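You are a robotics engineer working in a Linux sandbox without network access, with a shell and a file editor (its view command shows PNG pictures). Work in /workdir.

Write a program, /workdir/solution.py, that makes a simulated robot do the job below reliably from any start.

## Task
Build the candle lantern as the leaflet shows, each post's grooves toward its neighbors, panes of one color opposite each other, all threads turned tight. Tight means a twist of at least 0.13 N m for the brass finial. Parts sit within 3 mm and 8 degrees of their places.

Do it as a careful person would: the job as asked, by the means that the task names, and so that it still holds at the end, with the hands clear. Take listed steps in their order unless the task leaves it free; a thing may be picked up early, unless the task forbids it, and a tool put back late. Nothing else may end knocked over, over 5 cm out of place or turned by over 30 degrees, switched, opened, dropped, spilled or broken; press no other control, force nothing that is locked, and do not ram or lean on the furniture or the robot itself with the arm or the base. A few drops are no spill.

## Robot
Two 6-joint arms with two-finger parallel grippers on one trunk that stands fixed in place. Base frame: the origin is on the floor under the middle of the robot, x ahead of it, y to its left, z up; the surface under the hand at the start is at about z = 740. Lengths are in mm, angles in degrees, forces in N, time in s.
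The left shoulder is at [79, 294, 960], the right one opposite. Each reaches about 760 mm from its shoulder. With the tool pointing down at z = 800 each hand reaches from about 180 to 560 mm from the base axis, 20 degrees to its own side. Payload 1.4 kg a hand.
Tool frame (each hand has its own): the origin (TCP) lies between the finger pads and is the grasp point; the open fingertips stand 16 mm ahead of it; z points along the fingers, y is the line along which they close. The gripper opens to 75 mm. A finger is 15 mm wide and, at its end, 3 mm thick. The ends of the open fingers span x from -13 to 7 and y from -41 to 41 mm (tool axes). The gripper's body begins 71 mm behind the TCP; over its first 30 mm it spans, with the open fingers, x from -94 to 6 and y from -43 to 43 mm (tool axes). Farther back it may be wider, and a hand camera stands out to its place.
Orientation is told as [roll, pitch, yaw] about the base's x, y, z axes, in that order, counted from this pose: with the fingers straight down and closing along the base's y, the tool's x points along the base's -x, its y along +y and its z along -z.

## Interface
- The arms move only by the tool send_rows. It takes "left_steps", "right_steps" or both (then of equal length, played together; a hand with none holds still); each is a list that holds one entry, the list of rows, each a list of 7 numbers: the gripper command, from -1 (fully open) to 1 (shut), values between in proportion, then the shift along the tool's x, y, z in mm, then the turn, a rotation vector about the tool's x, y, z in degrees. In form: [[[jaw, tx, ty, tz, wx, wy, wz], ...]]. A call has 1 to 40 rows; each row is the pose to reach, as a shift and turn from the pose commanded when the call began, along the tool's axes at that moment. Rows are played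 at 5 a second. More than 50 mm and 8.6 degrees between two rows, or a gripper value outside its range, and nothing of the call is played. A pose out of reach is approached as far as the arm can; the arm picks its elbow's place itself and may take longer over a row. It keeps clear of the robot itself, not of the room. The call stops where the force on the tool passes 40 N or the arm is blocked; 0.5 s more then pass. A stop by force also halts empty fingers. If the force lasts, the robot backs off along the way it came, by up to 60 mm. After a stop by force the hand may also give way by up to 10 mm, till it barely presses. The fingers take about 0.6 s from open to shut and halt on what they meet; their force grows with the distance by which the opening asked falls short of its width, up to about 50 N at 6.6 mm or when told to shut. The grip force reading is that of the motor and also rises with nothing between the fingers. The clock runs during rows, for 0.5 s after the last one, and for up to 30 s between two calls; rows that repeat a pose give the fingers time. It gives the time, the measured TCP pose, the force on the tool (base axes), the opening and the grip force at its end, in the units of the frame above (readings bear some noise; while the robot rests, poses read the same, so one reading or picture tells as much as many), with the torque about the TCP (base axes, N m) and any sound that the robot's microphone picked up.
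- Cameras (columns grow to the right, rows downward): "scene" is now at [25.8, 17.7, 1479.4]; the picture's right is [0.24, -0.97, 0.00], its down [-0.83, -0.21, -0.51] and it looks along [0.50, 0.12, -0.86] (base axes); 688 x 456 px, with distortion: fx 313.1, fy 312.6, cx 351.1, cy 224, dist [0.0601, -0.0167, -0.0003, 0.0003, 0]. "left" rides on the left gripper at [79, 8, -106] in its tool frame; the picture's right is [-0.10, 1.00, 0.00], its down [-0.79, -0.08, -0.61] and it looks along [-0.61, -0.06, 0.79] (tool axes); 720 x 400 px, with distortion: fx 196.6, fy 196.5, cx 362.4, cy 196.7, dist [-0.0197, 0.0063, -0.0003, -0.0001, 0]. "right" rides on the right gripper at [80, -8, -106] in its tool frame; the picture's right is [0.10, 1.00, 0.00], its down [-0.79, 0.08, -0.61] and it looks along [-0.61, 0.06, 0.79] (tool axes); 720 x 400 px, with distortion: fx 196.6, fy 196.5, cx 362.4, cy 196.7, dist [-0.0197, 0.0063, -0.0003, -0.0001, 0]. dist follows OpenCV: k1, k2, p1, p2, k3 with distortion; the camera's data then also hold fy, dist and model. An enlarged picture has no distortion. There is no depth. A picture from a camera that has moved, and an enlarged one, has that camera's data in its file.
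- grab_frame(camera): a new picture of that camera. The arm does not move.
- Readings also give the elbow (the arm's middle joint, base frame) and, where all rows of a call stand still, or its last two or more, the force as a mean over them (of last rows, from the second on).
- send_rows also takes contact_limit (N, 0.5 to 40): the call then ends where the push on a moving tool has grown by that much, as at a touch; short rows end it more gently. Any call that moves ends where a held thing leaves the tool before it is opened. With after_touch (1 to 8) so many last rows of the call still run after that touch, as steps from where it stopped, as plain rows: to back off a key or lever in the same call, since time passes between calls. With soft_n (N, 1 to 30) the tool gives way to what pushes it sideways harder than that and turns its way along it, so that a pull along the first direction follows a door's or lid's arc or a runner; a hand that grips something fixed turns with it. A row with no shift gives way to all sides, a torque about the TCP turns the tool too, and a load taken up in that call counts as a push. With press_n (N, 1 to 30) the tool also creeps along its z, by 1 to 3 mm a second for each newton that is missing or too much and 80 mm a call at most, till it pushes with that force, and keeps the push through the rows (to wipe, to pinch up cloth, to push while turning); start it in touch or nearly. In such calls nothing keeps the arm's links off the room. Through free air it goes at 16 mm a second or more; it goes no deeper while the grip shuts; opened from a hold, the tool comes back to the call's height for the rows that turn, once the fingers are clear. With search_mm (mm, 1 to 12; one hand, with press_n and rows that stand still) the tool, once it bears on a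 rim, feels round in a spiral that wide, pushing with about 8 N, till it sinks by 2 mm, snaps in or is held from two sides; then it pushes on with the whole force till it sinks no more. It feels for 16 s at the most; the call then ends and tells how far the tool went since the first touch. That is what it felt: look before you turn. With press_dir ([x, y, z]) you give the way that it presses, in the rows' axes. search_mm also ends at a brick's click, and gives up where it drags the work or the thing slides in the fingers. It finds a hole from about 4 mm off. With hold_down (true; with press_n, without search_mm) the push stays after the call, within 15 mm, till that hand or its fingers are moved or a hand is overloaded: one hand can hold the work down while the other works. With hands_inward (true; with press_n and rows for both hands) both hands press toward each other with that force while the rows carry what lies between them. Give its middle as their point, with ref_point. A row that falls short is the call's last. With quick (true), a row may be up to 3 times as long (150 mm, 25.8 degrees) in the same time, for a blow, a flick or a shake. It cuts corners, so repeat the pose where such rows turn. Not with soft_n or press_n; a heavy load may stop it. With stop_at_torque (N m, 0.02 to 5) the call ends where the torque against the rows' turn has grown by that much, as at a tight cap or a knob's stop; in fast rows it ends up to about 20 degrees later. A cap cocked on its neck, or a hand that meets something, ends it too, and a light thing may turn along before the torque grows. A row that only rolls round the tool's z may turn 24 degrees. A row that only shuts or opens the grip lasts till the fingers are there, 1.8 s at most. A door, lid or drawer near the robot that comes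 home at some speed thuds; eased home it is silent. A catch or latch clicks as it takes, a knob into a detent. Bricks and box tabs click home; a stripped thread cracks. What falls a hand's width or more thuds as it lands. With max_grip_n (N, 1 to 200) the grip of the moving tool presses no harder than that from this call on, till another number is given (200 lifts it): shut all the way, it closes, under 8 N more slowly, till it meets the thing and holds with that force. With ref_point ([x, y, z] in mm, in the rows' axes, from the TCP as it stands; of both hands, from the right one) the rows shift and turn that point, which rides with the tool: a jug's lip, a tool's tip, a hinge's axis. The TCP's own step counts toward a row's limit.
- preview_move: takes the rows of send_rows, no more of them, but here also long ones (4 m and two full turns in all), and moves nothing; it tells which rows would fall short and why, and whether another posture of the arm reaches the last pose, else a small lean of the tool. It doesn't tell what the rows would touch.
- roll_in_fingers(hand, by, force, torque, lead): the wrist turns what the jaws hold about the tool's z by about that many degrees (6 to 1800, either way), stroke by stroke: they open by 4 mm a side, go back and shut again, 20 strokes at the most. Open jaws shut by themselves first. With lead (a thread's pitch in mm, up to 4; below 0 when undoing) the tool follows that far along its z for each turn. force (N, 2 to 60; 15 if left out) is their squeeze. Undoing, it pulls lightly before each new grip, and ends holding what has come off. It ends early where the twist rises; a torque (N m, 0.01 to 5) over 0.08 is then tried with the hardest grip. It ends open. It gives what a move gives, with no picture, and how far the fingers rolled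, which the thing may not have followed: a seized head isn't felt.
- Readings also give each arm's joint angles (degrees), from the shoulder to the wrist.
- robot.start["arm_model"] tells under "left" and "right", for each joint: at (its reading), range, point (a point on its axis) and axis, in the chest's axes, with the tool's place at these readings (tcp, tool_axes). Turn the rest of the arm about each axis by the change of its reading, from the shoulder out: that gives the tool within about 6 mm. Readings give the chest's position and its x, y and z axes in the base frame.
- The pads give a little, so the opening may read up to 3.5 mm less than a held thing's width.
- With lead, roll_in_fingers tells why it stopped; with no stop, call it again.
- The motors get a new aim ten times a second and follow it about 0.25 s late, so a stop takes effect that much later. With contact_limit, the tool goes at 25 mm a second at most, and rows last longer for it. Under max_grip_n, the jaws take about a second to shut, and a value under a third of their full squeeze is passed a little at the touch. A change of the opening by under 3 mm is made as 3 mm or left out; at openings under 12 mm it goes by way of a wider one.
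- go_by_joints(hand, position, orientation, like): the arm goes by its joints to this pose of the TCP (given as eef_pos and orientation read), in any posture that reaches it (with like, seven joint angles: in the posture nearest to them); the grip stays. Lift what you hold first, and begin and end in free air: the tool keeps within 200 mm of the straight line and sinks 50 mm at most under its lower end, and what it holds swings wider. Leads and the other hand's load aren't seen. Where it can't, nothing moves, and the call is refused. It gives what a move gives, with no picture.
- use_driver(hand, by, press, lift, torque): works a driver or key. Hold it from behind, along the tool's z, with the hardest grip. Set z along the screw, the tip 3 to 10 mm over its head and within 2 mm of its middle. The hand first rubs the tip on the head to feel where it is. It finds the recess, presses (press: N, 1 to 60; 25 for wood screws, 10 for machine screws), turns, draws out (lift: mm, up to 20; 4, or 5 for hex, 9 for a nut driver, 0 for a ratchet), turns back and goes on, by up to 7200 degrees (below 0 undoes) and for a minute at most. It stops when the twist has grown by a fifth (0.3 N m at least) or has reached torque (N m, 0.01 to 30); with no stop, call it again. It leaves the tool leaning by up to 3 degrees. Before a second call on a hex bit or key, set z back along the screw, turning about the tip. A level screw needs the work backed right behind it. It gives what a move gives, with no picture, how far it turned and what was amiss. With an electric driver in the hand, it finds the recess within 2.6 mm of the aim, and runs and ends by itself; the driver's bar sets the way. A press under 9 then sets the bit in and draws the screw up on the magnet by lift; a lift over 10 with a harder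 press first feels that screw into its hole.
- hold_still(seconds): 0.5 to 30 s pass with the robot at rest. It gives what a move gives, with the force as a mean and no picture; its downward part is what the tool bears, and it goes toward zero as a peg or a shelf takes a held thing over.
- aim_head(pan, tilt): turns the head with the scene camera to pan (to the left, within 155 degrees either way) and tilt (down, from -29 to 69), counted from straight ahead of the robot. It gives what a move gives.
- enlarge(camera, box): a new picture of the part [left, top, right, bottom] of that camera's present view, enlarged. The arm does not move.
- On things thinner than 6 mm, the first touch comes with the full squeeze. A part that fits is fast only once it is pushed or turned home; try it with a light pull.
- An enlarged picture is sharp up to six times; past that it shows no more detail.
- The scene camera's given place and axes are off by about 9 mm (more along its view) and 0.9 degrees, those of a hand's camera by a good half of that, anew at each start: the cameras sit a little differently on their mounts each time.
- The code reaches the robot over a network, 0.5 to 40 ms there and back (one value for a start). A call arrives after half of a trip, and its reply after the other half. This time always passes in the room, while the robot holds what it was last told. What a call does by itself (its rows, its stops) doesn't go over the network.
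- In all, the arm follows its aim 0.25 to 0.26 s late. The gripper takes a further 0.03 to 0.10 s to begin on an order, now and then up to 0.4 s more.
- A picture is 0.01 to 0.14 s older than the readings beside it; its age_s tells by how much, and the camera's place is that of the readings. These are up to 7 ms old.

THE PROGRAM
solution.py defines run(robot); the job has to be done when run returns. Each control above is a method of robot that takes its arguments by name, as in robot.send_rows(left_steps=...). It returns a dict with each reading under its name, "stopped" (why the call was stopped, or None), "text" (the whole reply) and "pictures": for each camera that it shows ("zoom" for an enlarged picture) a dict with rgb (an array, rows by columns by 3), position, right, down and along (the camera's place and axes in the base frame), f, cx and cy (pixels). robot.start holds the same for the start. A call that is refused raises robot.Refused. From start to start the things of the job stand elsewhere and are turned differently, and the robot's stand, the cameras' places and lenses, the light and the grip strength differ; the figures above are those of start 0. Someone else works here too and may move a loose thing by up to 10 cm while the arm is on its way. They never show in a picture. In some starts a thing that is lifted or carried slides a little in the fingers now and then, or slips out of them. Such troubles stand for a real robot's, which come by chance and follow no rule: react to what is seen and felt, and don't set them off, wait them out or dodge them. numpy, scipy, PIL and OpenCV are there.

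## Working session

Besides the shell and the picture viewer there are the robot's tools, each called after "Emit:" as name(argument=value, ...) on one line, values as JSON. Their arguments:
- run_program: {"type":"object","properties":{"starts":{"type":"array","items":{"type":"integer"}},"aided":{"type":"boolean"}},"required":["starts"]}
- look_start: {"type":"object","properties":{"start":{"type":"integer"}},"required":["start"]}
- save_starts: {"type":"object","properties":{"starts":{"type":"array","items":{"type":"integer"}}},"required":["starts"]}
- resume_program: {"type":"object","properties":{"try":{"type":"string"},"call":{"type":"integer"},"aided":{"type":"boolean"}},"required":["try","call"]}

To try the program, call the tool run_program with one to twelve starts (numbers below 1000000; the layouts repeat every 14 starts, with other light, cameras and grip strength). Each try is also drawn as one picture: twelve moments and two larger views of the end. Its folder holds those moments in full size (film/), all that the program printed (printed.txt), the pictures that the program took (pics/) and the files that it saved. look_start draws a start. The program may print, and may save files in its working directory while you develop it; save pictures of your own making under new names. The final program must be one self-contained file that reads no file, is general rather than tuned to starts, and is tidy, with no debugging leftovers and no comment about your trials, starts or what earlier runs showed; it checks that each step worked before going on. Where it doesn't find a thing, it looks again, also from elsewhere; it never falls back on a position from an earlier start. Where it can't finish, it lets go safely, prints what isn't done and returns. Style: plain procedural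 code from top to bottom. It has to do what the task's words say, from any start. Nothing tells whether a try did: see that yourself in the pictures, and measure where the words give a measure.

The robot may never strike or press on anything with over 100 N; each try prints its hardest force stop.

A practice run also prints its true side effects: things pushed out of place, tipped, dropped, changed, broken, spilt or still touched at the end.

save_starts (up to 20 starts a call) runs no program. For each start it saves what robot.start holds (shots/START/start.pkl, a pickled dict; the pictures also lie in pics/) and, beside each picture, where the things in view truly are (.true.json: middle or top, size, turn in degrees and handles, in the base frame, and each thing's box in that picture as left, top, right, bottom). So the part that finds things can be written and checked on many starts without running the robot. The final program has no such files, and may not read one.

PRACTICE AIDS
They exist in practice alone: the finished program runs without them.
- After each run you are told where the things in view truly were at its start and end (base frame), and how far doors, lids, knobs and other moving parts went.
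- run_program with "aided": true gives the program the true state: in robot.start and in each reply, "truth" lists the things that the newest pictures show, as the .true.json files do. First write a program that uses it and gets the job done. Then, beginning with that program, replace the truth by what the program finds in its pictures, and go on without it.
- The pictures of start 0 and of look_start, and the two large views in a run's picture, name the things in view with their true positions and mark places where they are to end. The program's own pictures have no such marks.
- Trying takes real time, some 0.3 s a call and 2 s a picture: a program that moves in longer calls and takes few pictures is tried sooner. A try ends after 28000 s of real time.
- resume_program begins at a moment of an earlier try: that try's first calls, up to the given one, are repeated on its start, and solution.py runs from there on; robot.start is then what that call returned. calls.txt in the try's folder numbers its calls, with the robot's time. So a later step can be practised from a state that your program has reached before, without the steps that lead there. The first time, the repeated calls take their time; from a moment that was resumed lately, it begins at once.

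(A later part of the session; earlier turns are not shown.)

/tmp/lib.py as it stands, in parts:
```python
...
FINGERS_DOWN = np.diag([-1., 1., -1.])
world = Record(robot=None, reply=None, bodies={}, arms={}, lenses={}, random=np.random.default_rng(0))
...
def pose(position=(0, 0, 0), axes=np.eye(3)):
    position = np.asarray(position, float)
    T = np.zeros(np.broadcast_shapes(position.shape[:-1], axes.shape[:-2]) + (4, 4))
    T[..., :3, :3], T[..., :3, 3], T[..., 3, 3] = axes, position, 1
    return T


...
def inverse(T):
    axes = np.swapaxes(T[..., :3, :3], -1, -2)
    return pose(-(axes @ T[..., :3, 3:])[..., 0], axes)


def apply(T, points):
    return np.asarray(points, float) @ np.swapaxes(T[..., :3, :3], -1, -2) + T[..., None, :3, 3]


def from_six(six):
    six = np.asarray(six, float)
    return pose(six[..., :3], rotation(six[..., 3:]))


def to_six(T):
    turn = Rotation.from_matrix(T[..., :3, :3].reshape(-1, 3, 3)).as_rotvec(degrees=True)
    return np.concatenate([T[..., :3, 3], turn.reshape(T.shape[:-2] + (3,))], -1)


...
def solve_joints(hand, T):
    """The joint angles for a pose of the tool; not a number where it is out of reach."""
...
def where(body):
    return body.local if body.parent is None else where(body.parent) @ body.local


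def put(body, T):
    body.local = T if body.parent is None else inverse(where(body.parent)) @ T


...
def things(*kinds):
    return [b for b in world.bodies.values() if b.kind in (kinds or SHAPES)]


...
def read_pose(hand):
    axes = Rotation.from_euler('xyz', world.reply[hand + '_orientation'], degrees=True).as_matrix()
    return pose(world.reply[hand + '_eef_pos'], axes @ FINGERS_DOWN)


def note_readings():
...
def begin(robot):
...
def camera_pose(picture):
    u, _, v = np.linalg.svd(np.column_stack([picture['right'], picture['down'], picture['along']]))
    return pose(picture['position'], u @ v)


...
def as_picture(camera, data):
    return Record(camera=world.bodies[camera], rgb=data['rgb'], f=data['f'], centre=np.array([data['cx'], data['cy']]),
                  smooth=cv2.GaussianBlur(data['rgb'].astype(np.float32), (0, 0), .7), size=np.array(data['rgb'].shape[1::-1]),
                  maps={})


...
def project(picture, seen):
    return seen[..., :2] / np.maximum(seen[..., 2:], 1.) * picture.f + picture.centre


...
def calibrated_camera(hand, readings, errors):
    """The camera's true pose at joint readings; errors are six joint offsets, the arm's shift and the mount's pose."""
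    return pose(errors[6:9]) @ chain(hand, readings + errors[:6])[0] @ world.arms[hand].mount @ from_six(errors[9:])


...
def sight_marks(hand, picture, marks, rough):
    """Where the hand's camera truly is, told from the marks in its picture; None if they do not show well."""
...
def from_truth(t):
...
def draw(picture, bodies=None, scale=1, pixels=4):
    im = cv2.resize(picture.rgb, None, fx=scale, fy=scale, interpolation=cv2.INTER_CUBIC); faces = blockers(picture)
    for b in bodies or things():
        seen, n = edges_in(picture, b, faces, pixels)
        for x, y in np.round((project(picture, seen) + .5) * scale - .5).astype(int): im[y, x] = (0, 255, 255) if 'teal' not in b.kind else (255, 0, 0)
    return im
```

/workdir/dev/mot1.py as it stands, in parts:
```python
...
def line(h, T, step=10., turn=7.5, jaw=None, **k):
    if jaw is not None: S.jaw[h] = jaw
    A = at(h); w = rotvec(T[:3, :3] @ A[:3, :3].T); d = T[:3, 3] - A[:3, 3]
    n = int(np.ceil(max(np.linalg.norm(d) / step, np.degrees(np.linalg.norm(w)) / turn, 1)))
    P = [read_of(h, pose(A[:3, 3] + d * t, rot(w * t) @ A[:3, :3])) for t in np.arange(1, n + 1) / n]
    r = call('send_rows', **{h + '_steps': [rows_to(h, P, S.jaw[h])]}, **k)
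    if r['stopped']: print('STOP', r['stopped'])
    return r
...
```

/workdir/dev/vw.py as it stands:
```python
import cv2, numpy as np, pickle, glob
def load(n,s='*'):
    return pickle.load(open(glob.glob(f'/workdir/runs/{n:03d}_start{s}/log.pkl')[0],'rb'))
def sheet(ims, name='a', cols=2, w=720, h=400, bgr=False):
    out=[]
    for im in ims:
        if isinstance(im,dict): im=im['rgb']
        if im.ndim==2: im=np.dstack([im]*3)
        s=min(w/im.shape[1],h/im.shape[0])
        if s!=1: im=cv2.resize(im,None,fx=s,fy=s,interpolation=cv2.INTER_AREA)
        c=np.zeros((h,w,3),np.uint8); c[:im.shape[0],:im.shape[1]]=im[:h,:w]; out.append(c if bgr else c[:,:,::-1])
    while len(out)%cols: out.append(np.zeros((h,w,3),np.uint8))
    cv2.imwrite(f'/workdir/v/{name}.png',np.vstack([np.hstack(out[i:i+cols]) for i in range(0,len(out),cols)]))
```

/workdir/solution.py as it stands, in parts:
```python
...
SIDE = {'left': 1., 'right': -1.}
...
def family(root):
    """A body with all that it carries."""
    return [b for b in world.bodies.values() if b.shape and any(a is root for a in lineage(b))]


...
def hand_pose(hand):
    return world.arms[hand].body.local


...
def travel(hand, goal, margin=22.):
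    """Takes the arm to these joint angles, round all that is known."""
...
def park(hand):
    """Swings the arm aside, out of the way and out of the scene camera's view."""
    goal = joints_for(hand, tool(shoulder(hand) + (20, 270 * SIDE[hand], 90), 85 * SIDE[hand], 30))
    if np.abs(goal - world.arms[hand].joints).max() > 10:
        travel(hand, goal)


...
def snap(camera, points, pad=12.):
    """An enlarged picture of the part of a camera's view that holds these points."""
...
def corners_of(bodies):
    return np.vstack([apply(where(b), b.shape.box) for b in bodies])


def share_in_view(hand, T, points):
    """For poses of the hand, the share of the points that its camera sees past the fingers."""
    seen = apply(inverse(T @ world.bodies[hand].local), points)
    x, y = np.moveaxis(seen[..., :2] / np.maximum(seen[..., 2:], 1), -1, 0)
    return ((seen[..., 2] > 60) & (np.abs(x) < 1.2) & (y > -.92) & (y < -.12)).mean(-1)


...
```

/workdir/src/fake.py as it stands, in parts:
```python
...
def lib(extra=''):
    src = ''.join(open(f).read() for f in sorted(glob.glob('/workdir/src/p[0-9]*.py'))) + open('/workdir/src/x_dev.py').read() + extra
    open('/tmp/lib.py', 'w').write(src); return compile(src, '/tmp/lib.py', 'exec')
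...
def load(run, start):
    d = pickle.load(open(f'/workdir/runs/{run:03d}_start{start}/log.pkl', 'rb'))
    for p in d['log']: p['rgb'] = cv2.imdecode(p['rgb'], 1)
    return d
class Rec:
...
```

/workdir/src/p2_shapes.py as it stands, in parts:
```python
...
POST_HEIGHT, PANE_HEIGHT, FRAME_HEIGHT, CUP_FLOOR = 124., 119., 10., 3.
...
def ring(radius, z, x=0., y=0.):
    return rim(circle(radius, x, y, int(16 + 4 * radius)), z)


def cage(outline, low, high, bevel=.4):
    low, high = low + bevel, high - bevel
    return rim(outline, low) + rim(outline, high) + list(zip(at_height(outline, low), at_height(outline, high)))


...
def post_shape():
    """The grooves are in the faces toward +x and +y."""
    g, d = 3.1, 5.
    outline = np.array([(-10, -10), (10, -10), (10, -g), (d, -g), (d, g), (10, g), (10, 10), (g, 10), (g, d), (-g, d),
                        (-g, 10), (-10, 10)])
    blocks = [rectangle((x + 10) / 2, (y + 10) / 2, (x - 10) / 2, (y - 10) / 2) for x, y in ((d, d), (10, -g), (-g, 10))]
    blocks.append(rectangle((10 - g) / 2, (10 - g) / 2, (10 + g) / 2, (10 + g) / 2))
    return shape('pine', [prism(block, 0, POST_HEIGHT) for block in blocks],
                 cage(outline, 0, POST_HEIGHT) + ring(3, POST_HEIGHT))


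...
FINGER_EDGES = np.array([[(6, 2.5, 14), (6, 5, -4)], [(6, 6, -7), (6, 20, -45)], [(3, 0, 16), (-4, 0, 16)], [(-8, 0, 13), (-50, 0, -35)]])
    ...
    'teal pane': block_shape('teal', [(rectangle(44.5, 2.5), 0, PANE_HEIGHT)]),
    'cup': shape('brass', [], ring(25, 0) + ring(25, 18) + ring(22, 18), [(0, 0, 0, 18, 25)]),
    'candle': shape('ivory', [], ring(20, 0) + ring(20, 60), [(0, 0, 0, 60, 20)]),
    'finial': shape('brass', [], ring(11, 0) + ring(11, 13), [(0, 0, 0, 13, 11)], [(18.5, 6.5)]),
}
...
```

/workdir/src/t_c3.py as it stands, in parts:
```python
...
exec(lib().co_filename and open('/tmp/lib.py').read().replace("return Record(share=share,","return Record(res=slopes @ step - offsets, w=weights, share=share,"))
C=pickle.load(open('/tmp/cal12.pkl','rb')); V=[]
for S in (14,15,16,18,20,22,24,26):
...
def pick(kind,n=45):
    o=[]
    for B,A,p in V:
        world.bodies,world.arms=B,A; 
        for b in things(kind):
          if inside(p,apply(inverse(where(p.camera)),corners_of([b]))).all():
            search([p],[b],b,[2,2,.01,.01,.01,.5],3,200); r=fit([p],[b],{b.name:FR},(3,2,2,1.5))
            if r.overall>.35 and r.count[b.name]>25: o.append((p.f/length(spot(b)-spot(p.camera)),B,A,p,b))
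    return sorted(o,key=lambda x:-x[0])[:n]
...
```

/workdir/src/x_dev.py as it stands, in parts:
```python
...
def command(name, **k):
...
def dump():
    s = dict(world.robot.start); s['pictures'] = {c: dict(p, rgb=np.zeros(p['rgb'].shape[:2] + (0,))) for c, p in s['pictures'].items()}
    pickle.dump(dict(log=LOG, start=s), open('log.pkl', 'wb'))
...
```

```bash
cd /workdir/src; tail -12 t_c3.py | head -3; python - <<'E'
from fake import *
exec(lib())
C=pickle.load(open('/tmp/cal12.pkl','rb')); ims=[]
for S,h,i in ((14,'left',3),(16,'right',2),(16,'right',3),(24,'right',1)):
    d=load(12,S); begin(Rec(d)); L=d['log']; s=C[S,h]['seen'][i]; world.reply=s.p['r']; note_readings()
    print(to_six(inverse(camera_pose(s.p))@where(world.bodies[h])), s.p['r']['stopped'])
    from_truth(max([p['truth'] for p in L[:8]],key=len))
    for b in things('base','frame','holder','rack'): b.local=C[S][b.name]
    put(world.bodies[h],s.pose); world.arms[h].body.shape=None; ims.append(draw(as_picture(h,s.p)))
sheet(ims,'a')
E
```

```text
    o=np.array([(-a,-a),(a,-a),(a,-g),(d,-g),(d,g),(a,g),(a,a),(g,a),(g,d),(-g,d),(-g,a),(-a,a)])
    s=Record(**vars(SHAPES['post'])); s.points,s.ways=line_points(cage(o,0,124,b)+ring(bore,124-b)); return s
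def pane(a,t,b):
[-0.26  1.51  0.38  0.08  0.02  0.14] None
[ 0.42 -0.48 -0.5  -0.09 -0.01  0.01] None
[-0.29  0.05 -0.18  0.02  0.08  0.01] None
[-0.01  0.08 -0.26  0.03  0.06 -0.07] None
```

View /workdir/v/a.png

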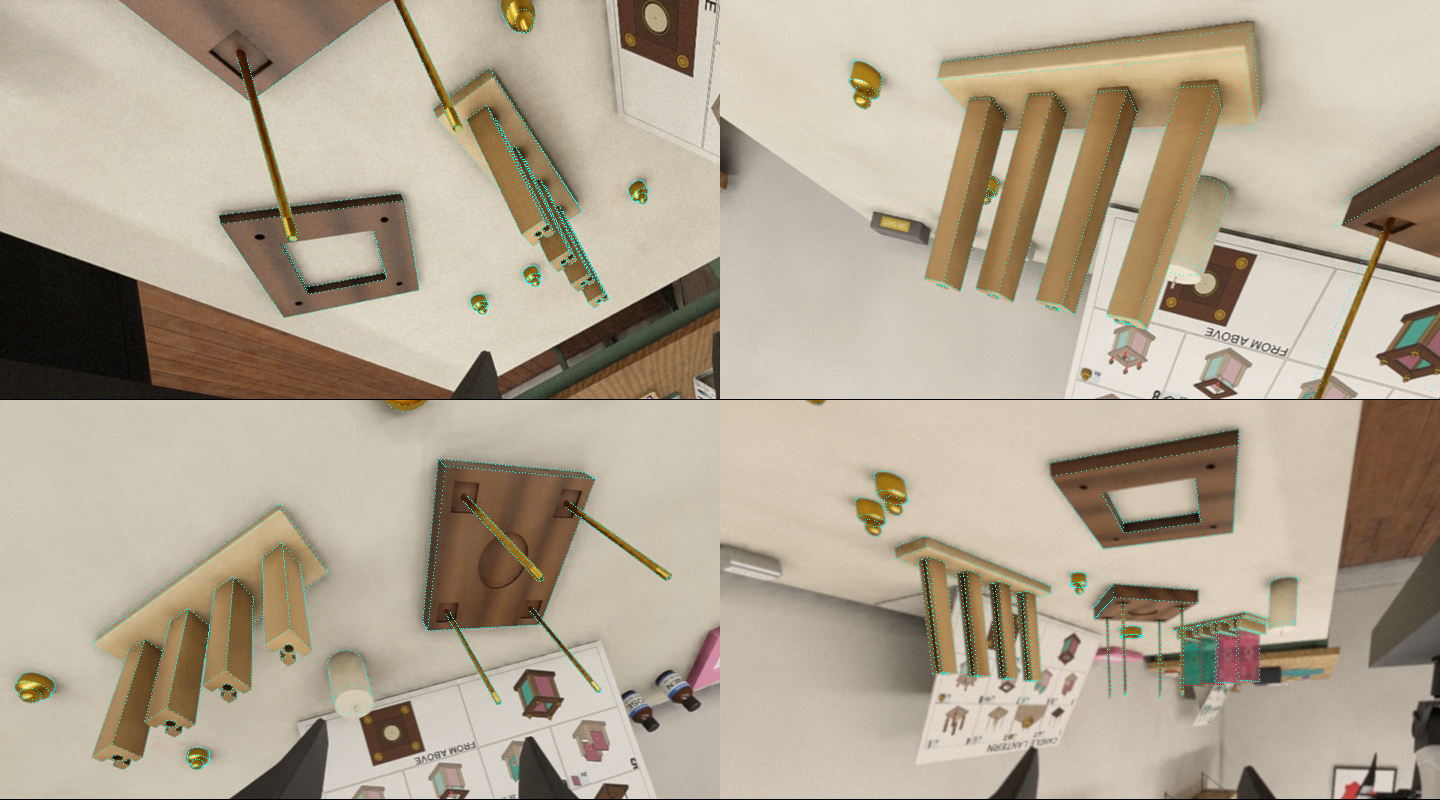

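```bash
cd /workdir/src; python - <<'E'
from fake import *
exec(lib())
C=pickle.load(open('/tmp/cal12.pkl','rb')); ims=[]
for S,h in ((14,'left'),(16,'right')):
  d=load(12,S); begin(Rec(d))
  for s in C[S,h]['seen']:
    world.reply=s.p['r']; note_readings()
    q=np.delete(s.p['r'][h+'_joint angles'],2)
    qt=solve_joints(h,pose(-C[S,h]['e'][6:9])@s.pose@inverse(world.arms[h].mount@from_six(C[S,h]['e'][9:])))
    print(q, (s.readings-q).round(1), 'true-read',(qt-q).round(1), 'pic-read',to_six(inverse(camera_pose(s.p))@where(world.bodies[h]))[:3].round(1), s.p['r'][h+'_force'])
E
grep -n "send_rows" ../runs/012_start14/calls.txt | head -12 | tr '\n' ' '
```

```text
[-21.  -24.2 153.8   2.   27.9 -32. ] [-0.  -0.  -0.   0.1  0.  -0. ] true-read [ 0.1  0.4 -0.4  4.  -0.7 -0.6] pic-read [-1.4  1.6  0.8] [0.1, 0.4, -0.2]
[ 48.2  13.2  90.2  75.7 100.1 -78.6] [ 0.   0.  -0.1  0.1 -0.  -0. ] true-read [ 0.5  0.5 -0.4  4.  -0.3 -0.6] pic-read [-1.6  0.8  0.6] [-1.0, 0.7, -0.2]
[  0.9 -42.1 121.6  82.5  56.6 -85.4] [-0.2  0.2 -0.2  0.3 -0.1 -0.4] true-read [ 0.4  0.1 -0.2  3.6 -0.5 -0.7] pic-read [-1.1  1.4  0.2] [1.0, -0.8, -0.4]
[  5.6  39.2  35.4  77.7  54.3 -92.7] [-0.   0.1 -0.1  0.1 -0.   0. ] true-read [ 0.   0.5  2.8  4.5 -0.5 -0.8] pic-read [-0.3  1.5  0.4] [-1.9, 0.2, -2.5]
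[ 51.9  54.9  31.3  63.6 109.9  36.8] [ 0.  -0.   0.   0.   0.1  0. ] true-read [ 0.1  1.8 -2.9  5.7 -0.8 -1.2] pic-read [-0.   0.7  0.2] [-1.3, 2.2, -0.8]
[34.1 32.7 47.7 81.  64.6 50. ] [ 0.  -0.1  0.1 -0.  -0.   0. ] true-read [-0.3  1.6 -2.5  5.6 -0.8 -1.3] pic-read [-0.9 -0.5 -0. ] [-0.4, -0.5, -0.5]
[ 31.9 -23.1 119.   74.6  87.7  79.6] [ 0.  -0.1 -0.   0.1  0.   0.1] true-read [-0.1  0.4 -0.9  4.4 -0.8 -1.3] pic-read [0.4 0.4 0.2] [0.8, -0.5, 0.7]
[ 56.8  17.8  95.6  69.6 143.2 100.8] [-0.  -0.  -0.1  0.1  0.   0. ] true-read [ 0.1  0.3 -0.6  4.2 -0.7 -1. ] pic-read [0.3 1.4 1. ] [-0.3, -0.1, -0.3]
[ 68.5 -31.2 147.7  30.7 156.5  48.1] [ 0.1 -0.1 -0.   0.2  0.   0.1] true-read [ 0.  -0.3  0.2  2.9 -0.6 -2.6] pic-read [0.5 1.3 0.8] [0.5, 0.6, -0.2]
[-35.6  21.3  91.8  77.8  84.7  68.2] [-0.   0.  -0.2  0.2  0.1  0. ] true-read [-0.1 -1.6  1.7  1.7  0.3  2.1] pic-read [0.8 0.7 0.4] [-0.9, 0.2, -0.8]
[-26.2 -37.3 124.3  82.2  84.5  79. ] [ 0.1 -0.   0.   0.1 -0.   0.1] true-read [ 0.3 -0.8 -0.2  3.5  0.6  2.7] pic-read [0.4 0.3 0.3] [-0.2, -0.9, 0.4]
[ 67.4  26.6  89.7  70.  152.9  84.5] [-0.   0.1 -0.1  0.2  0.   0.2] true-read [ 0.6 -1.9  2.3  1.5  1.   1.3] pic-read [ 0.4 -0.5 -0.5] [-0.4, -2.3, 0.1]
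[35.7 46.9 30.2 75.8 88.9 51.1] [ 0.  -0.1  0.  -0.  -0.1 -0. ] true-read [ 0.3 -0.7  2.4  2.2  1.4  2.7] pic-read [-0.3  0.1 -0.2] [-2.0, -0.6, -1.0]
[ 16.4  47.4  31.1  72.2  53.1 -57.6] [ 0.  -0.  -0.1  0.1 -0.  -0.1] true-read [ 0.4 -0.8  1.5  2.2  1.1  2.9] pic-read [ 0.7 -0.4 -0.9] [-1.8, -0.2, -1.0]
[ -43.2  -18.3  103.5   75.2   69.5 -100.3] [-0.   0.  -0.1  0.1 -0.   0. ] true-read [-0.3  0.4 -0.8  3.7  0.2  2.2] pic-read [ 0.9 -0.5 -0.5] [0.8, 0.3, 0.8]
[-66.8  -8.5 124.8  65.4  49.  -80.4] [-0.1  0.1 -0.1  0.1  0.  -0.1] true-read [-0.1 -0.2 -0.1  3.4  0.3  2.2] pic-read [ 0.1 -0.2 -0.9] [-0.1, -1.3, -0.6]
[ 31.5 -19.2 152.9 -19.4  78.9   1.7] [-0.1 -0.1  0.1 -0.  -0.1 -0.1] true-read [ 0.1  0.2 -0.5  3.3  0.7  2.1] pic-read [ 0.2 -0.2 -1.1] [-0.1, 0.2, 1.1]
[ 53.3 -20.  134.9  19.5  98.5 -88.8] [-0.  -0.1 -0.   0.1 -0.  -0.1] true-read [ 0.3  0.6 -0.9  3.6  1.   2.6] pic-read [ 1.5  0.2 -0.4] [-0.2, 0.4, 0.1]
1:1 3.4 s send_rows 2:2 7.8 s send_rows 12:12 13.5 s send_rows 14:14 18.1 s send_rows 16:16 20.6 s send_rows 19:19 23.3 s send_rows 21:21 26.7 s send_rows 23:23 29.0 s send_rows 26:26 31.2 s send_rows 28:28 33.4 s send_rows 30:30 35.4 s send_rows 33:33 39.3 s send_rows 
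```

```bash
cd /workdir/src; cat > e_settle.py <<'E'
def run(robot):
    begin(robot); from_truth(robot.start['truth'])
    for h in SIDE: park(h)
    r = command('enlarge', camera='scene', box=[0, 0, 688, 456])
    h = 'left'; Q = [[-21., -24.2, 153.8, 2., 27.9, -32.], [48.2, 13.2, 90.2, 75.7, 100.1, -78.6], [.9, -42.1, 121.6, 82.5, 56.6, -85.4], [5.6, 39.2, 35.4, 77.7, 54.3, -92.7],
       [5.6, 30, 35.4, 77.7, 54.3, -92.7], [5.6, 39.2, 35.4, 77.7, 54.3, -92.7], [5.6, 39.2, 25.4, 77.7, 54.3, -92.7], [5.6, 39.2, 35.4, 77.7, 54.3, -92.7], [5.6, 25, 55.4, 77.7, 54.3, -92.7], [5.6, 39.2, 35.4, 77.7, 54.3, -92.7], [51.9, 54.9, 31.3, 63.6, 109.9, 36.8]]
    marks = things('base', 'frame', 'holder')
    for i, q in enumerate(Q):
        travel(h, np.array(q), 45)
        seen = [b for b in marks if share_in_view(h, hand_pose(h), corners_of([b])) > .3]
        for k in range(3 if i in (2, 3, 9) else 1):
            world.tag = 'v%d' % i; snap(h, corners_of(sum((family(b) for b in seen), [])), 25)
            command('hold_still', seconds=.5 + k)
        snap(h, corners_of(sum((family(b) for b in seen), [])), 25)
    dump()
E
cat p[0-9]*.py x_dev.py e_settle.py > ../solution.py; sed -n 8,16p t_c3.py; python t_c3.py 0; tail -9 t_c3.py | head -3
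```

```text
        for b in things('base','frame','holder','rack'): b.local=C[S][b.name]
        if cam!='scene':
            for h in SIDE:
                a=world.arms[h]; a.offsets,a.shift=C[S,h]['e'][:6],C[S,h]['e'][6:9]
            note_readings(); put(world.bodies[cam],camT)
    for p in L[4:8]:
        state('scene',L[0]['r'],None); V.append((dict(world.bodies),dict(world.arms),as_picture('scene',p)))
    for h in SIDE:
        for s in C[S,h]['seen']:
    s=Record(**vars(SHAPES['pink pane'])); s.points,s.ways=line_points(cage(rectangle(a,t),0,119,b)); return s
if sys.argv[1]=='0':
    scan('candle',lambda r,h,z:shape('ivory',[],ring(r,z)+ring(r,h),[(0,0,z,h,r)]),dict(r=20,h=58,z=.5),dict(h=1.5,r=.3))bash:  2444 Killed                     python t_c3.py 0
```

Emit:
run_program(starts=[14], aided=true)

```text
start 14: the program ran to its end; ended at 60 s after 59 calls; force stops 0; side effects: none; picture: runs/013_start14/film.png
truly, at the start (base frame, mm): lantern base middle [500.0, 213.0, 820.0], turned -87.0 degrees; grooved post middle [552.0, 37.0, 814.0], turned -85.0 degrees; grooved post middle [556.0, -13.0, 814.0], turned -85.0 degrees; grooved post middle [561.0, -62.0, 814.0], turned -85.0 degrees; grooved post middle [565.0, -112.0, 814.0], turned -85.0 degrees; candle cup middle [604.0, 373.0, 749.0], turned -162.0 degrees; pillar candle middle [349.0, 234.0, 774.0], turned 71.0 degrees; pink pane middle [370.0, 373.0, 808.0], turned -53.0 degrees; teal pane middle [442.0, 427.0, 808.0], turned -53.0 degrees; pink pane middle [410.0, 403.0, 808.0], turned -53.0 degrees; teal pane middle [482.0, 456.0, 808.0], turned -53.0 degrees; top frame middle [356.0, -18.0, 745.0], turned -120.0 degrees; brass finial middle [415.0,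 -203.0, 752.0], turned -11.0 degrees; brass finial middle [615.0, 93.0, 752.0], turned 78.0 degrees; brass finial middle [497.0, -207.0, 752.0], turned 117.0 degrees; brass finial middle [669.0, -161.0, 752.0], turned -103.0 degrees
truly, at the end (base frame, mm): lantern base middle [500.0, 213.0, 820.0], turned -87.0 degrees; grooved post middle [552.0, 37.0, 814.0], turned -85.0 degrees; grooved post middle [556.0, -13.0, 814.0], turned -85.0 degrees; grooved post middle [561.0, -62.0, 814.0], turned -85.0 degrees; grooved post middle [565.0, -112.0, 814.0], turned -85.0 degrees; candle cup middle [604.0, 373.0, 749.0], turned -162.0 degrees; pillar candle middle [349.0, 234.0, 774.0], turned 71.0 degrees; pink pane middle [370.0, 373.0, 808.0], turned -53.0 degrees; teal pane middle [442.0, 427.0, 808.0], turned -53.0 degrees; pink pane middle [410.0, 403.0, 808.0], turned -53.0 degrees; teal pane middle [482.0, 456.0, 808.0], turned -53.0 degrees; top frame middle [356.0, -18.0, 745.0], turned -120.0 degrees; brass finial middle [415.0, -203.0, 752.0], turned -11.0 degrees; brass finial middle [615.0, 93.0, 752.0], turned 78.0 degrees; brass finial middle [497.0, -207.0, 752.0], turned 117.0 degrees; brass finial middle [669.0, -161.0, 752.0], turned -103.0 degrees
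```

```bash
cd /workdir/src; sed -i 's/3,200); r=fit/3,200); p.maps.clear(); r=fit/' t_c3.py; python - <<'E'
from fake import *
exec(lib())
C=pickle.load(open('/tmp/cal12.pkl','rb')); h='left'; e=C[14,h]['e']
d=load(13,14); L=d['log']; begin(Rec(d)); from_truth(L[0]['truth'])
for b in things('base','frame','holder','rack'): b.local=C[14][b.name]
a=world.arms[h]; a.errors=e; a.offsets,a.shift=e[:6],e[6:9]; world.bodies[h].local=a.mount@from_six(e[9:])
for p in L[1:]:
    world.reply=p['r']; note_readings(); pic=as_picture(h,p)
    s=sight_marks(h,pic,things('base','frame','post'),True)
    print(p['tag'],p['r']['clock'],np.delete(p['r'][h+'_joint angles'],2),'pic-read',to_six(inverse(camera_pose(p))@read_pose(h)@a.mount)[:3].round(1),s and (to_six(inverse(s.pose)@calibrated_camera(h,s.readings,e)).round(1),round(s.share,2)))
E
python t_c3.py 0 | sed 's/np.float64//g';  python t_c3.py 1 | sed 's/np.float64//g'
```

```text
v0 12.0 [-21.5 -24.5 154.1   2.5  27.8 -32.4] pic-read [-1.1  1.7  0.5] (array([ 1.5,  0.8, -0. ,  0.3, -0.1,  0.1]), np.float64(0.95))
v0 13.0 [-21.4 -24.5 154.1   2.4  27.9 -32.3] pic-read [-1.2  1.5  0.9] (array([ 1.2,  0.5,  0.3,  0.2, -0.1,  0.1]), np.float64(0.96))
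v1 17.6 [ 48.1  13.2  90.6  75.3  99.8 -78.5] pic-read [-1.6  0.8  0.7] (array([ 1. , -0.6,  0. , -0.2, -0.4,  0.1]), np.float64(0.88))
v1 18.7 [ 48.1  13.3  90.6  75.3  99.9 -78.6] pic-read [-1.6  0.6  0.6] (array([ 0.6, -0.9,  0.2, -0.2, -0.3, -0. ]), np.float64(0.86))
v2 21.3 [  0.5 -42.1 121.6  82.7  56.5 -86. ] pic-read [-1.3  1.1  0.7] (array([ 0.3,  0.3, -0.4, -0. , -0.4, -0.5]), np.float64(0.91))
v2 22.4 [  0.5 -42.1 121.8  82.7  56.5 -86. ] pic-read [-1.   1.2  0.8] (array([ 0.5,  0. , -0.5, -0. , -0.5, -0.5]), np.float64(0.91))
v2 24.5 [  0.5 -42.1 121.8  82.7  56.5 -86. ] pic-read [-1.   1.3  0.7] (array([ 0.7, -0. , -0.4, -0. , -0.5, -0.5]), np.float64(0.92))
v2 27.6 [  0.5 -42.1 121.8  82.7  56.5 -86. ] pic-read [-1.1  1.2  0.7] (array([ 0.5,  0.4, -0.5,  0. , -0.5, -0.5]), np.float64(0.92))
v3 30.1 [  5.8  37.8  38.5  75.1  54.6 -92.1] pic-read [-1.2  1.   0.7] (array([ 8.5,  8.1, -1.6,  0.2,  0.4,  2.4]), np.float64(0.83))
v3 31.2 [  5.8  37.8  38.   75.6  54.7 -92.1] pic-read [-0.9  1.5  0.7] (array([ 1.4, -1.8,  2.1, -0.1, -0.2,  0.1]), np.float64(0.82))
v3 33.3 [  5.8  37.8  38.   75.6  54.7 -92.1] pic-read [-1.   1.4  0.7] (array([ 1.2, -1.8,  2. , -0.1, -0.2,  0.2]), np.float64(0.82))
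v3 36.4 [  5.8  37.8  38.   75.6  54.7 -92.1] pic-read [-1.   1.6  0.8] (array([ 1.2, -1.8,  2. , -0.1, -0.1,  0.2]), np.float64(0.82))
v4 37.7 [  5.5  29.2  37.3  76.8  54.3 -92.7] pic-read [-0.8  1.5  0.7] (array([ 0.7, -2.1, -0.8,  0. ,  0. ,  0.2]), np.float64(0.84))
v4 38.8 [  5.5  29.2  37.5  76.8  54.3 -92.7] pic-read [-0.8  1.7  0.6] (array([ 0.3, -2.3, -0.5, -0. ,  0.1,  0.1]), np.float64(0.83))
v5 40.0 [  5.6  37.9  38.   76.2  54.4 -92.7] pic-read [-1.5  1.6  0.8] (array([ 0.8, -2.2,  1.2, -0.1, -0.1,  0.1]), np.float64(0.82))
v5 41.0 [  5.6  37.9  38.3  76.2  54.4 -92.7] pic-read [-0.9  1.5  0.7] (array([ 1.3, -1.4,  0.7, -0. , -0.1,  0.2]), np.float64(0.83))
v6 42.0 [  5.8  39.1  25.4  77.   54.6 -92.6] pic-read [-0.5  1.4  0.6] (array([15.4, 12.6, -4.4,  0.3,  0.7,  3.3]), np.float64(0.82))
v6 43.1 [  5.8  40.1  23.2  76.8  54.5 -92.6] pic-read [-1.1  1.6  1. ] (array([ 8.3, -1.6,  1.1, -0.1, -0.2,  0.1]), np.float64(0.81))
v7 44.4 [  5.6  39.4  34.2  78.1  54.4 -92.6] pic-read [-0.2  2.3  0.4] (array([-2.9, -8.3,  3.2, -0.3, -0.5, -1.5]), np.float64(0.83))
v7 45.5 [  5.6  39.4  34.6  78.2  54.3 -92.6] pic-read [-1.1  1.5  0.5] (array([ 1.9, -1.9,  0.3, -0. , -0.1,  0.1]), np.float64(0.83))
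v8 46.5 [  5.5  24.8  55.3  78.6  54.3 -92.7] pic-read [-1.4  1.1  0.6] (array([ -9.1, -13.2,   4.4,  -0.3,  -0.7,  -2.5]), np.float64(0.96))
v8 47.6 [  5.5  24.8  55.6  78.2  54.3 -92.7] pic-read [-1.6  1.5  0.6] (array([-0.6, -1.8,  0.3,  0. ,  0. ,  0. ]), np.float64(0.96))
v9 48.8 [  5.6  38.9  36.3  77.5  54.3 -92.7] pic-read [-0.7  1.6  0.6] (array([ 5.6,  4.1, -1.1,  0.1,  0.2,  1.4]), np.float64(0.83))
v9 49.9 [  5.6  39.   35.9  77.5  54.3 -92.7] pic-read [-1.4  1.4  0.5] (array([ 1.6, -1.4,  0.8, -0.1, -0.1,  0.2]), np.float64(0.82))
v9 51.9 [  5.6  39.   35.9  77.5  54.3 -92.7] pic-read [-1.4  1.4  0.5] (array([ 1.6, -1.5,  0.8, -0.1, -0.1,  0.2]), np.float64(0.82))
v9 55.0 [  5.6  38.9  35.8  77.5  54.3 -92.7] pic-read [-1.6  1.4  0.5] (array([ 1.4, -1.6,  0.8, -0.1, -0. ,  0.2]), np.float64(0.82))
v10 58.4 [ 51.9  54.5  32.   63.4 109.6  36.7] pic-read [-0.4  0.2  0.2] (array([-1.3, -0.9, -0.5, -0.5,  0.2, -0.2]), np.float64(0.91))
v10 59.5 [ 51.9  54.5  31.9  63.4 109.5  36.7] pic-read [-0.8  0.4  0.2] (array([-1.7, -0.8, -0.9, -0.4,  0.2, -0.2]), np.float64(0.92))
candle 45
{'r': (20.06), 'h': (60.45), 'z': (0.02)} 0.369
{'r': (20.05), 'h': (60.34), 'z': (0.12)} 0.368
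cup 45
{'r': (24.63), 'h': (18.21), 'ri': (22.42), 'z': (0.39)} 0.321
{'r': (24.65), 'h': (18.15), 'ri': (22.4), 'z': (0.36)} 0.319
finial 45
{'r': (10.58), 'h': (12.18), 'z': (0.25), 'bz': (18.88), 'br': (6.35)} 0.275
{'r': (10.62), 'h': (12.01), 'z': (0.22), 'bz': (18.96), 'br': (6.28)} 0.26
post 45
{'a': (9.91), 'g': (2.97), 'd': (4.62), 'b': (0.35), 'bore': (2.8)} 0.226
{'a': (9.91), 'g': (2.92), 'd': (4.22), 'b': (0.39), 'bore': (2.7)} 0.225
pink pane 45
numpy/_core/fromnumeric.py:3860: RuntimeWarning: Mean of empty slice.
  return _methods._mean(a, axis=axis, dtype=dtype,
numpy/_core/_methods.py:144: RuntimeWarning: invalid value encountered in scalar divide
  ret = ret.dtype.type(ret / rcount)
Traceback (most recent call last):
  File "/workdir/src/t_c3.py", line 56, in <module>
    scan('pink pane',pane,dict(a=44.5,t=2.5,b=.3),dict(a=.2,t=.2,b=.3))
    ~~~~^^^^^^^^^^^^^^^^^^^^^^^^^^^^^^^^^^^^^^^^^^^^^^^^^^^^^^^^^^^^^^^
  File "/workdir/src/t_c3.py", line 38, in scan
    vs=P[k]+steps.get(k,.4)*np.arange(-2,3)/(1+it); c=[cost(views,build(**{**P,k:v})) for v in vs]
                                                                  ~~~~~^^^^^^^^^^^^^
  File "/workdir/src/t_c3.py", line 48, in pane
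    s=Record(**vars(SHAPES['pink pane'])); s.points,s.ways=line_points(cage(rectangle(a,t),0,119,b)); return s
                                                           ~~~~~~~~~~~^^^^^^^^^^^^^^^^^^^^^^^^^^^^^^
  File "<string>", line 228, in line_points
ValueError: cannot convert float NaN to integer
```

```bash
cd /workdir
cd src; python - <<'E'
s=open('p2_shapes.py').read()
s=s.replace("ring(25, 0) + ring(25, 18) + ring(22, 18), [(0, 0, 0, 18, 25)]","ring(24.7, .3) + ring(24.7, 18) + ring(22.4, 18), [(0, 0, 0, 18, 24.8)]")
s=s.replace("ring(11, 0) + ring(11, 13), [(0, 0, 0, 13, 11)], [(18.5, 6.5)]","ring(10.6, .2) + ring(10.6, 12), [(0, 0, 0, 12, 10.7)], [(18.9, 6.3)]")
s=s.replace("g, d = 3.1, 5.","g, d = 3., 4.5").replace("cage(outline, 0, POST_HEIGHT) + ring(3, POST_HEIGHT)","cage(outline * .992, 0, POST_HEIGHT) + ring(2.8, POST_HEIGHT)")
open('p2_shapes.py','w').write(s)
E
cat > t_d.py <<'E'
from fake import *
exec(lib())
import vw
L=[p for p in vw.load(11) if p['tag']=='tips']
st=pickle.load(open('/workdir/shots/3/start.pkl','rb')); h='right'
mount=inverse(read_pose.__globals__['pose'](L[0]['r'][h+'_eef_pos'],Rotation.from_euler('xyz',L[0]['r'][h+'_orientation'],degrees=True).as_matrix()@FINGERS_DOWN))@camera_pose(L[0])
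print(mount.round(3)); print([p['r'][h+'_grip_width'] for p in L])
# hand-picked silhouette points -> refine to lines
def sil(p):
    g=cv2.GaussianBlur(p['rgb'].astype(np.float32),(0,0),.6).mean(2); m=(g<135).astype(np.uint8); return m
ims=[]
for p in L:
    im=p['rgb'].copy(); pic=as_picture.__globals__['Record'](f=p['f'],centre=np.array([p['cx'],p['cy']])); w=p['r'][h+'_grip_width']
    for s in (1,-1):
        for a in (FINGER_EDGES+(0,w/2,0))*(1,s,1):
            u=project(pic,apply(inverse(mount),a)).round().astype(int); cv2.line(im,tuple(u[0]),tuple(u[1]),(0,255,255),1)
    ims.append(im)
sheet(ims,'a')
E
python t_d.py
```

```text
[[   0.1    -0.79   -0.61   80.25]
 [   0.99    0.08    0.06   -7.9 ]
 [   0.     -0.61    0.79 -107.34]
 [   0.      0.      0.      1.  ]]
[74.9, 38.0, 14.8, 0.0]
```

View /workdir/v/a.png

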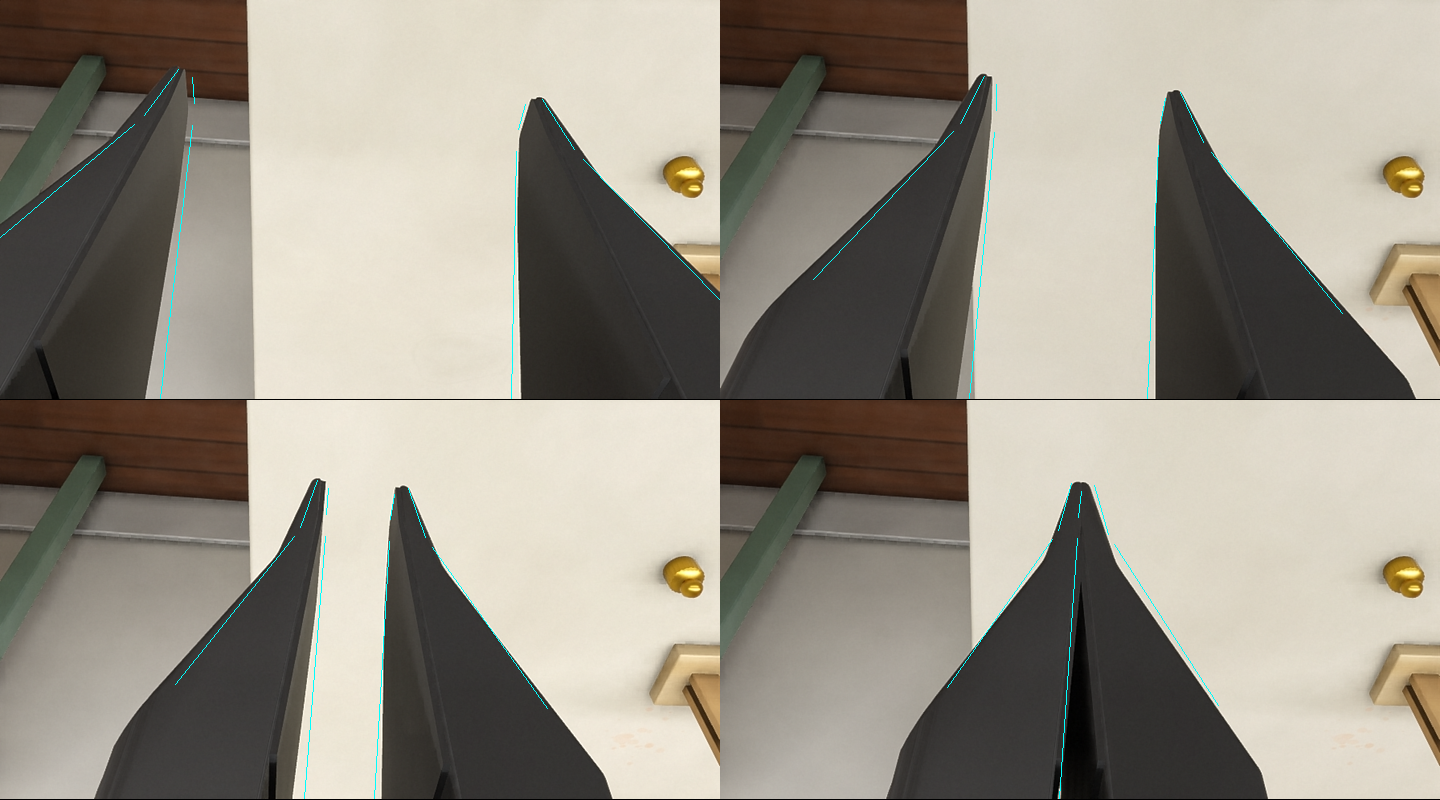

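```bash
cd /workdir; ls -la src; wc -l src/*.py
```

```text
total 100
drwxr-xr-x 2 agent agent  4096 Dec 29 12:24 .
drwxr-xr-x 9 agent agent  4096 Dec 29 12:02 ..
-rw-r--r-- 1 agent agent  1082 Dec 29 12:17 e_settle.py
-rw-r--r-- 1 agent agent  1463 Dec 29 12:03 e_survey.py
-rw-r--r-- 1 agent agent  1813 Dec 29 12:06 fake.py
-rw-r--r-- 1 agent agent  6620 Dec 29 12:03 p1_kin.py
-rw-r--r-- 1 agent agent  8154 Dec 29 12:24 p2_shapes.py
-rw-r--r-- 1 agent agent  9056 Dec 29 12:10 p3_move.py
-rw-r--r-- 1 agent agent 14282 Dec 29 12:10 p4_see.py
-rw-r--r-- 1 agent agent  4509 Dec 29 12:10 p6_cal.py
-rw-r--r-- 1 agent agent  2205 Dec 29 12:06 t_a.py
-rw-r--r-- 1 agent agent  1417 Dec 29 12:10 t_b.py
-rw-r--r-- 1 agent agent  3283 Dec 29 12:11 t_c.py
-rw-r--r-- 1 agent agent  3404 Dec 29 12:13 t_c2.py
-rw-r--r-- 1 agent agent  3152 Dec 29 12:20 t_c3.py
-rw-r--r-- 1 agent agent   954 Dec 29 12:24 t_d.py
-rw-r--r-- 1 agent agent  2081 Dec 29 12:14 x_dev.py
   15 src/e_settle.py
   23 src/e_survey.py
   30 src/fake.py
  181 src/p1_kin.py
  190 src/p2_shapes.py
  210 src/p3_move.py
  259 src/p4_see.py
   89 src/p6_cal.py
   33 src/t_a.py
   26 src/t_b.py
   56 src/t_c.py
   59 src/t_c2.py
   56 src/t_c3.py
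   18 src/t_d.py
   35 src/x_dev.py
 1280 total
```

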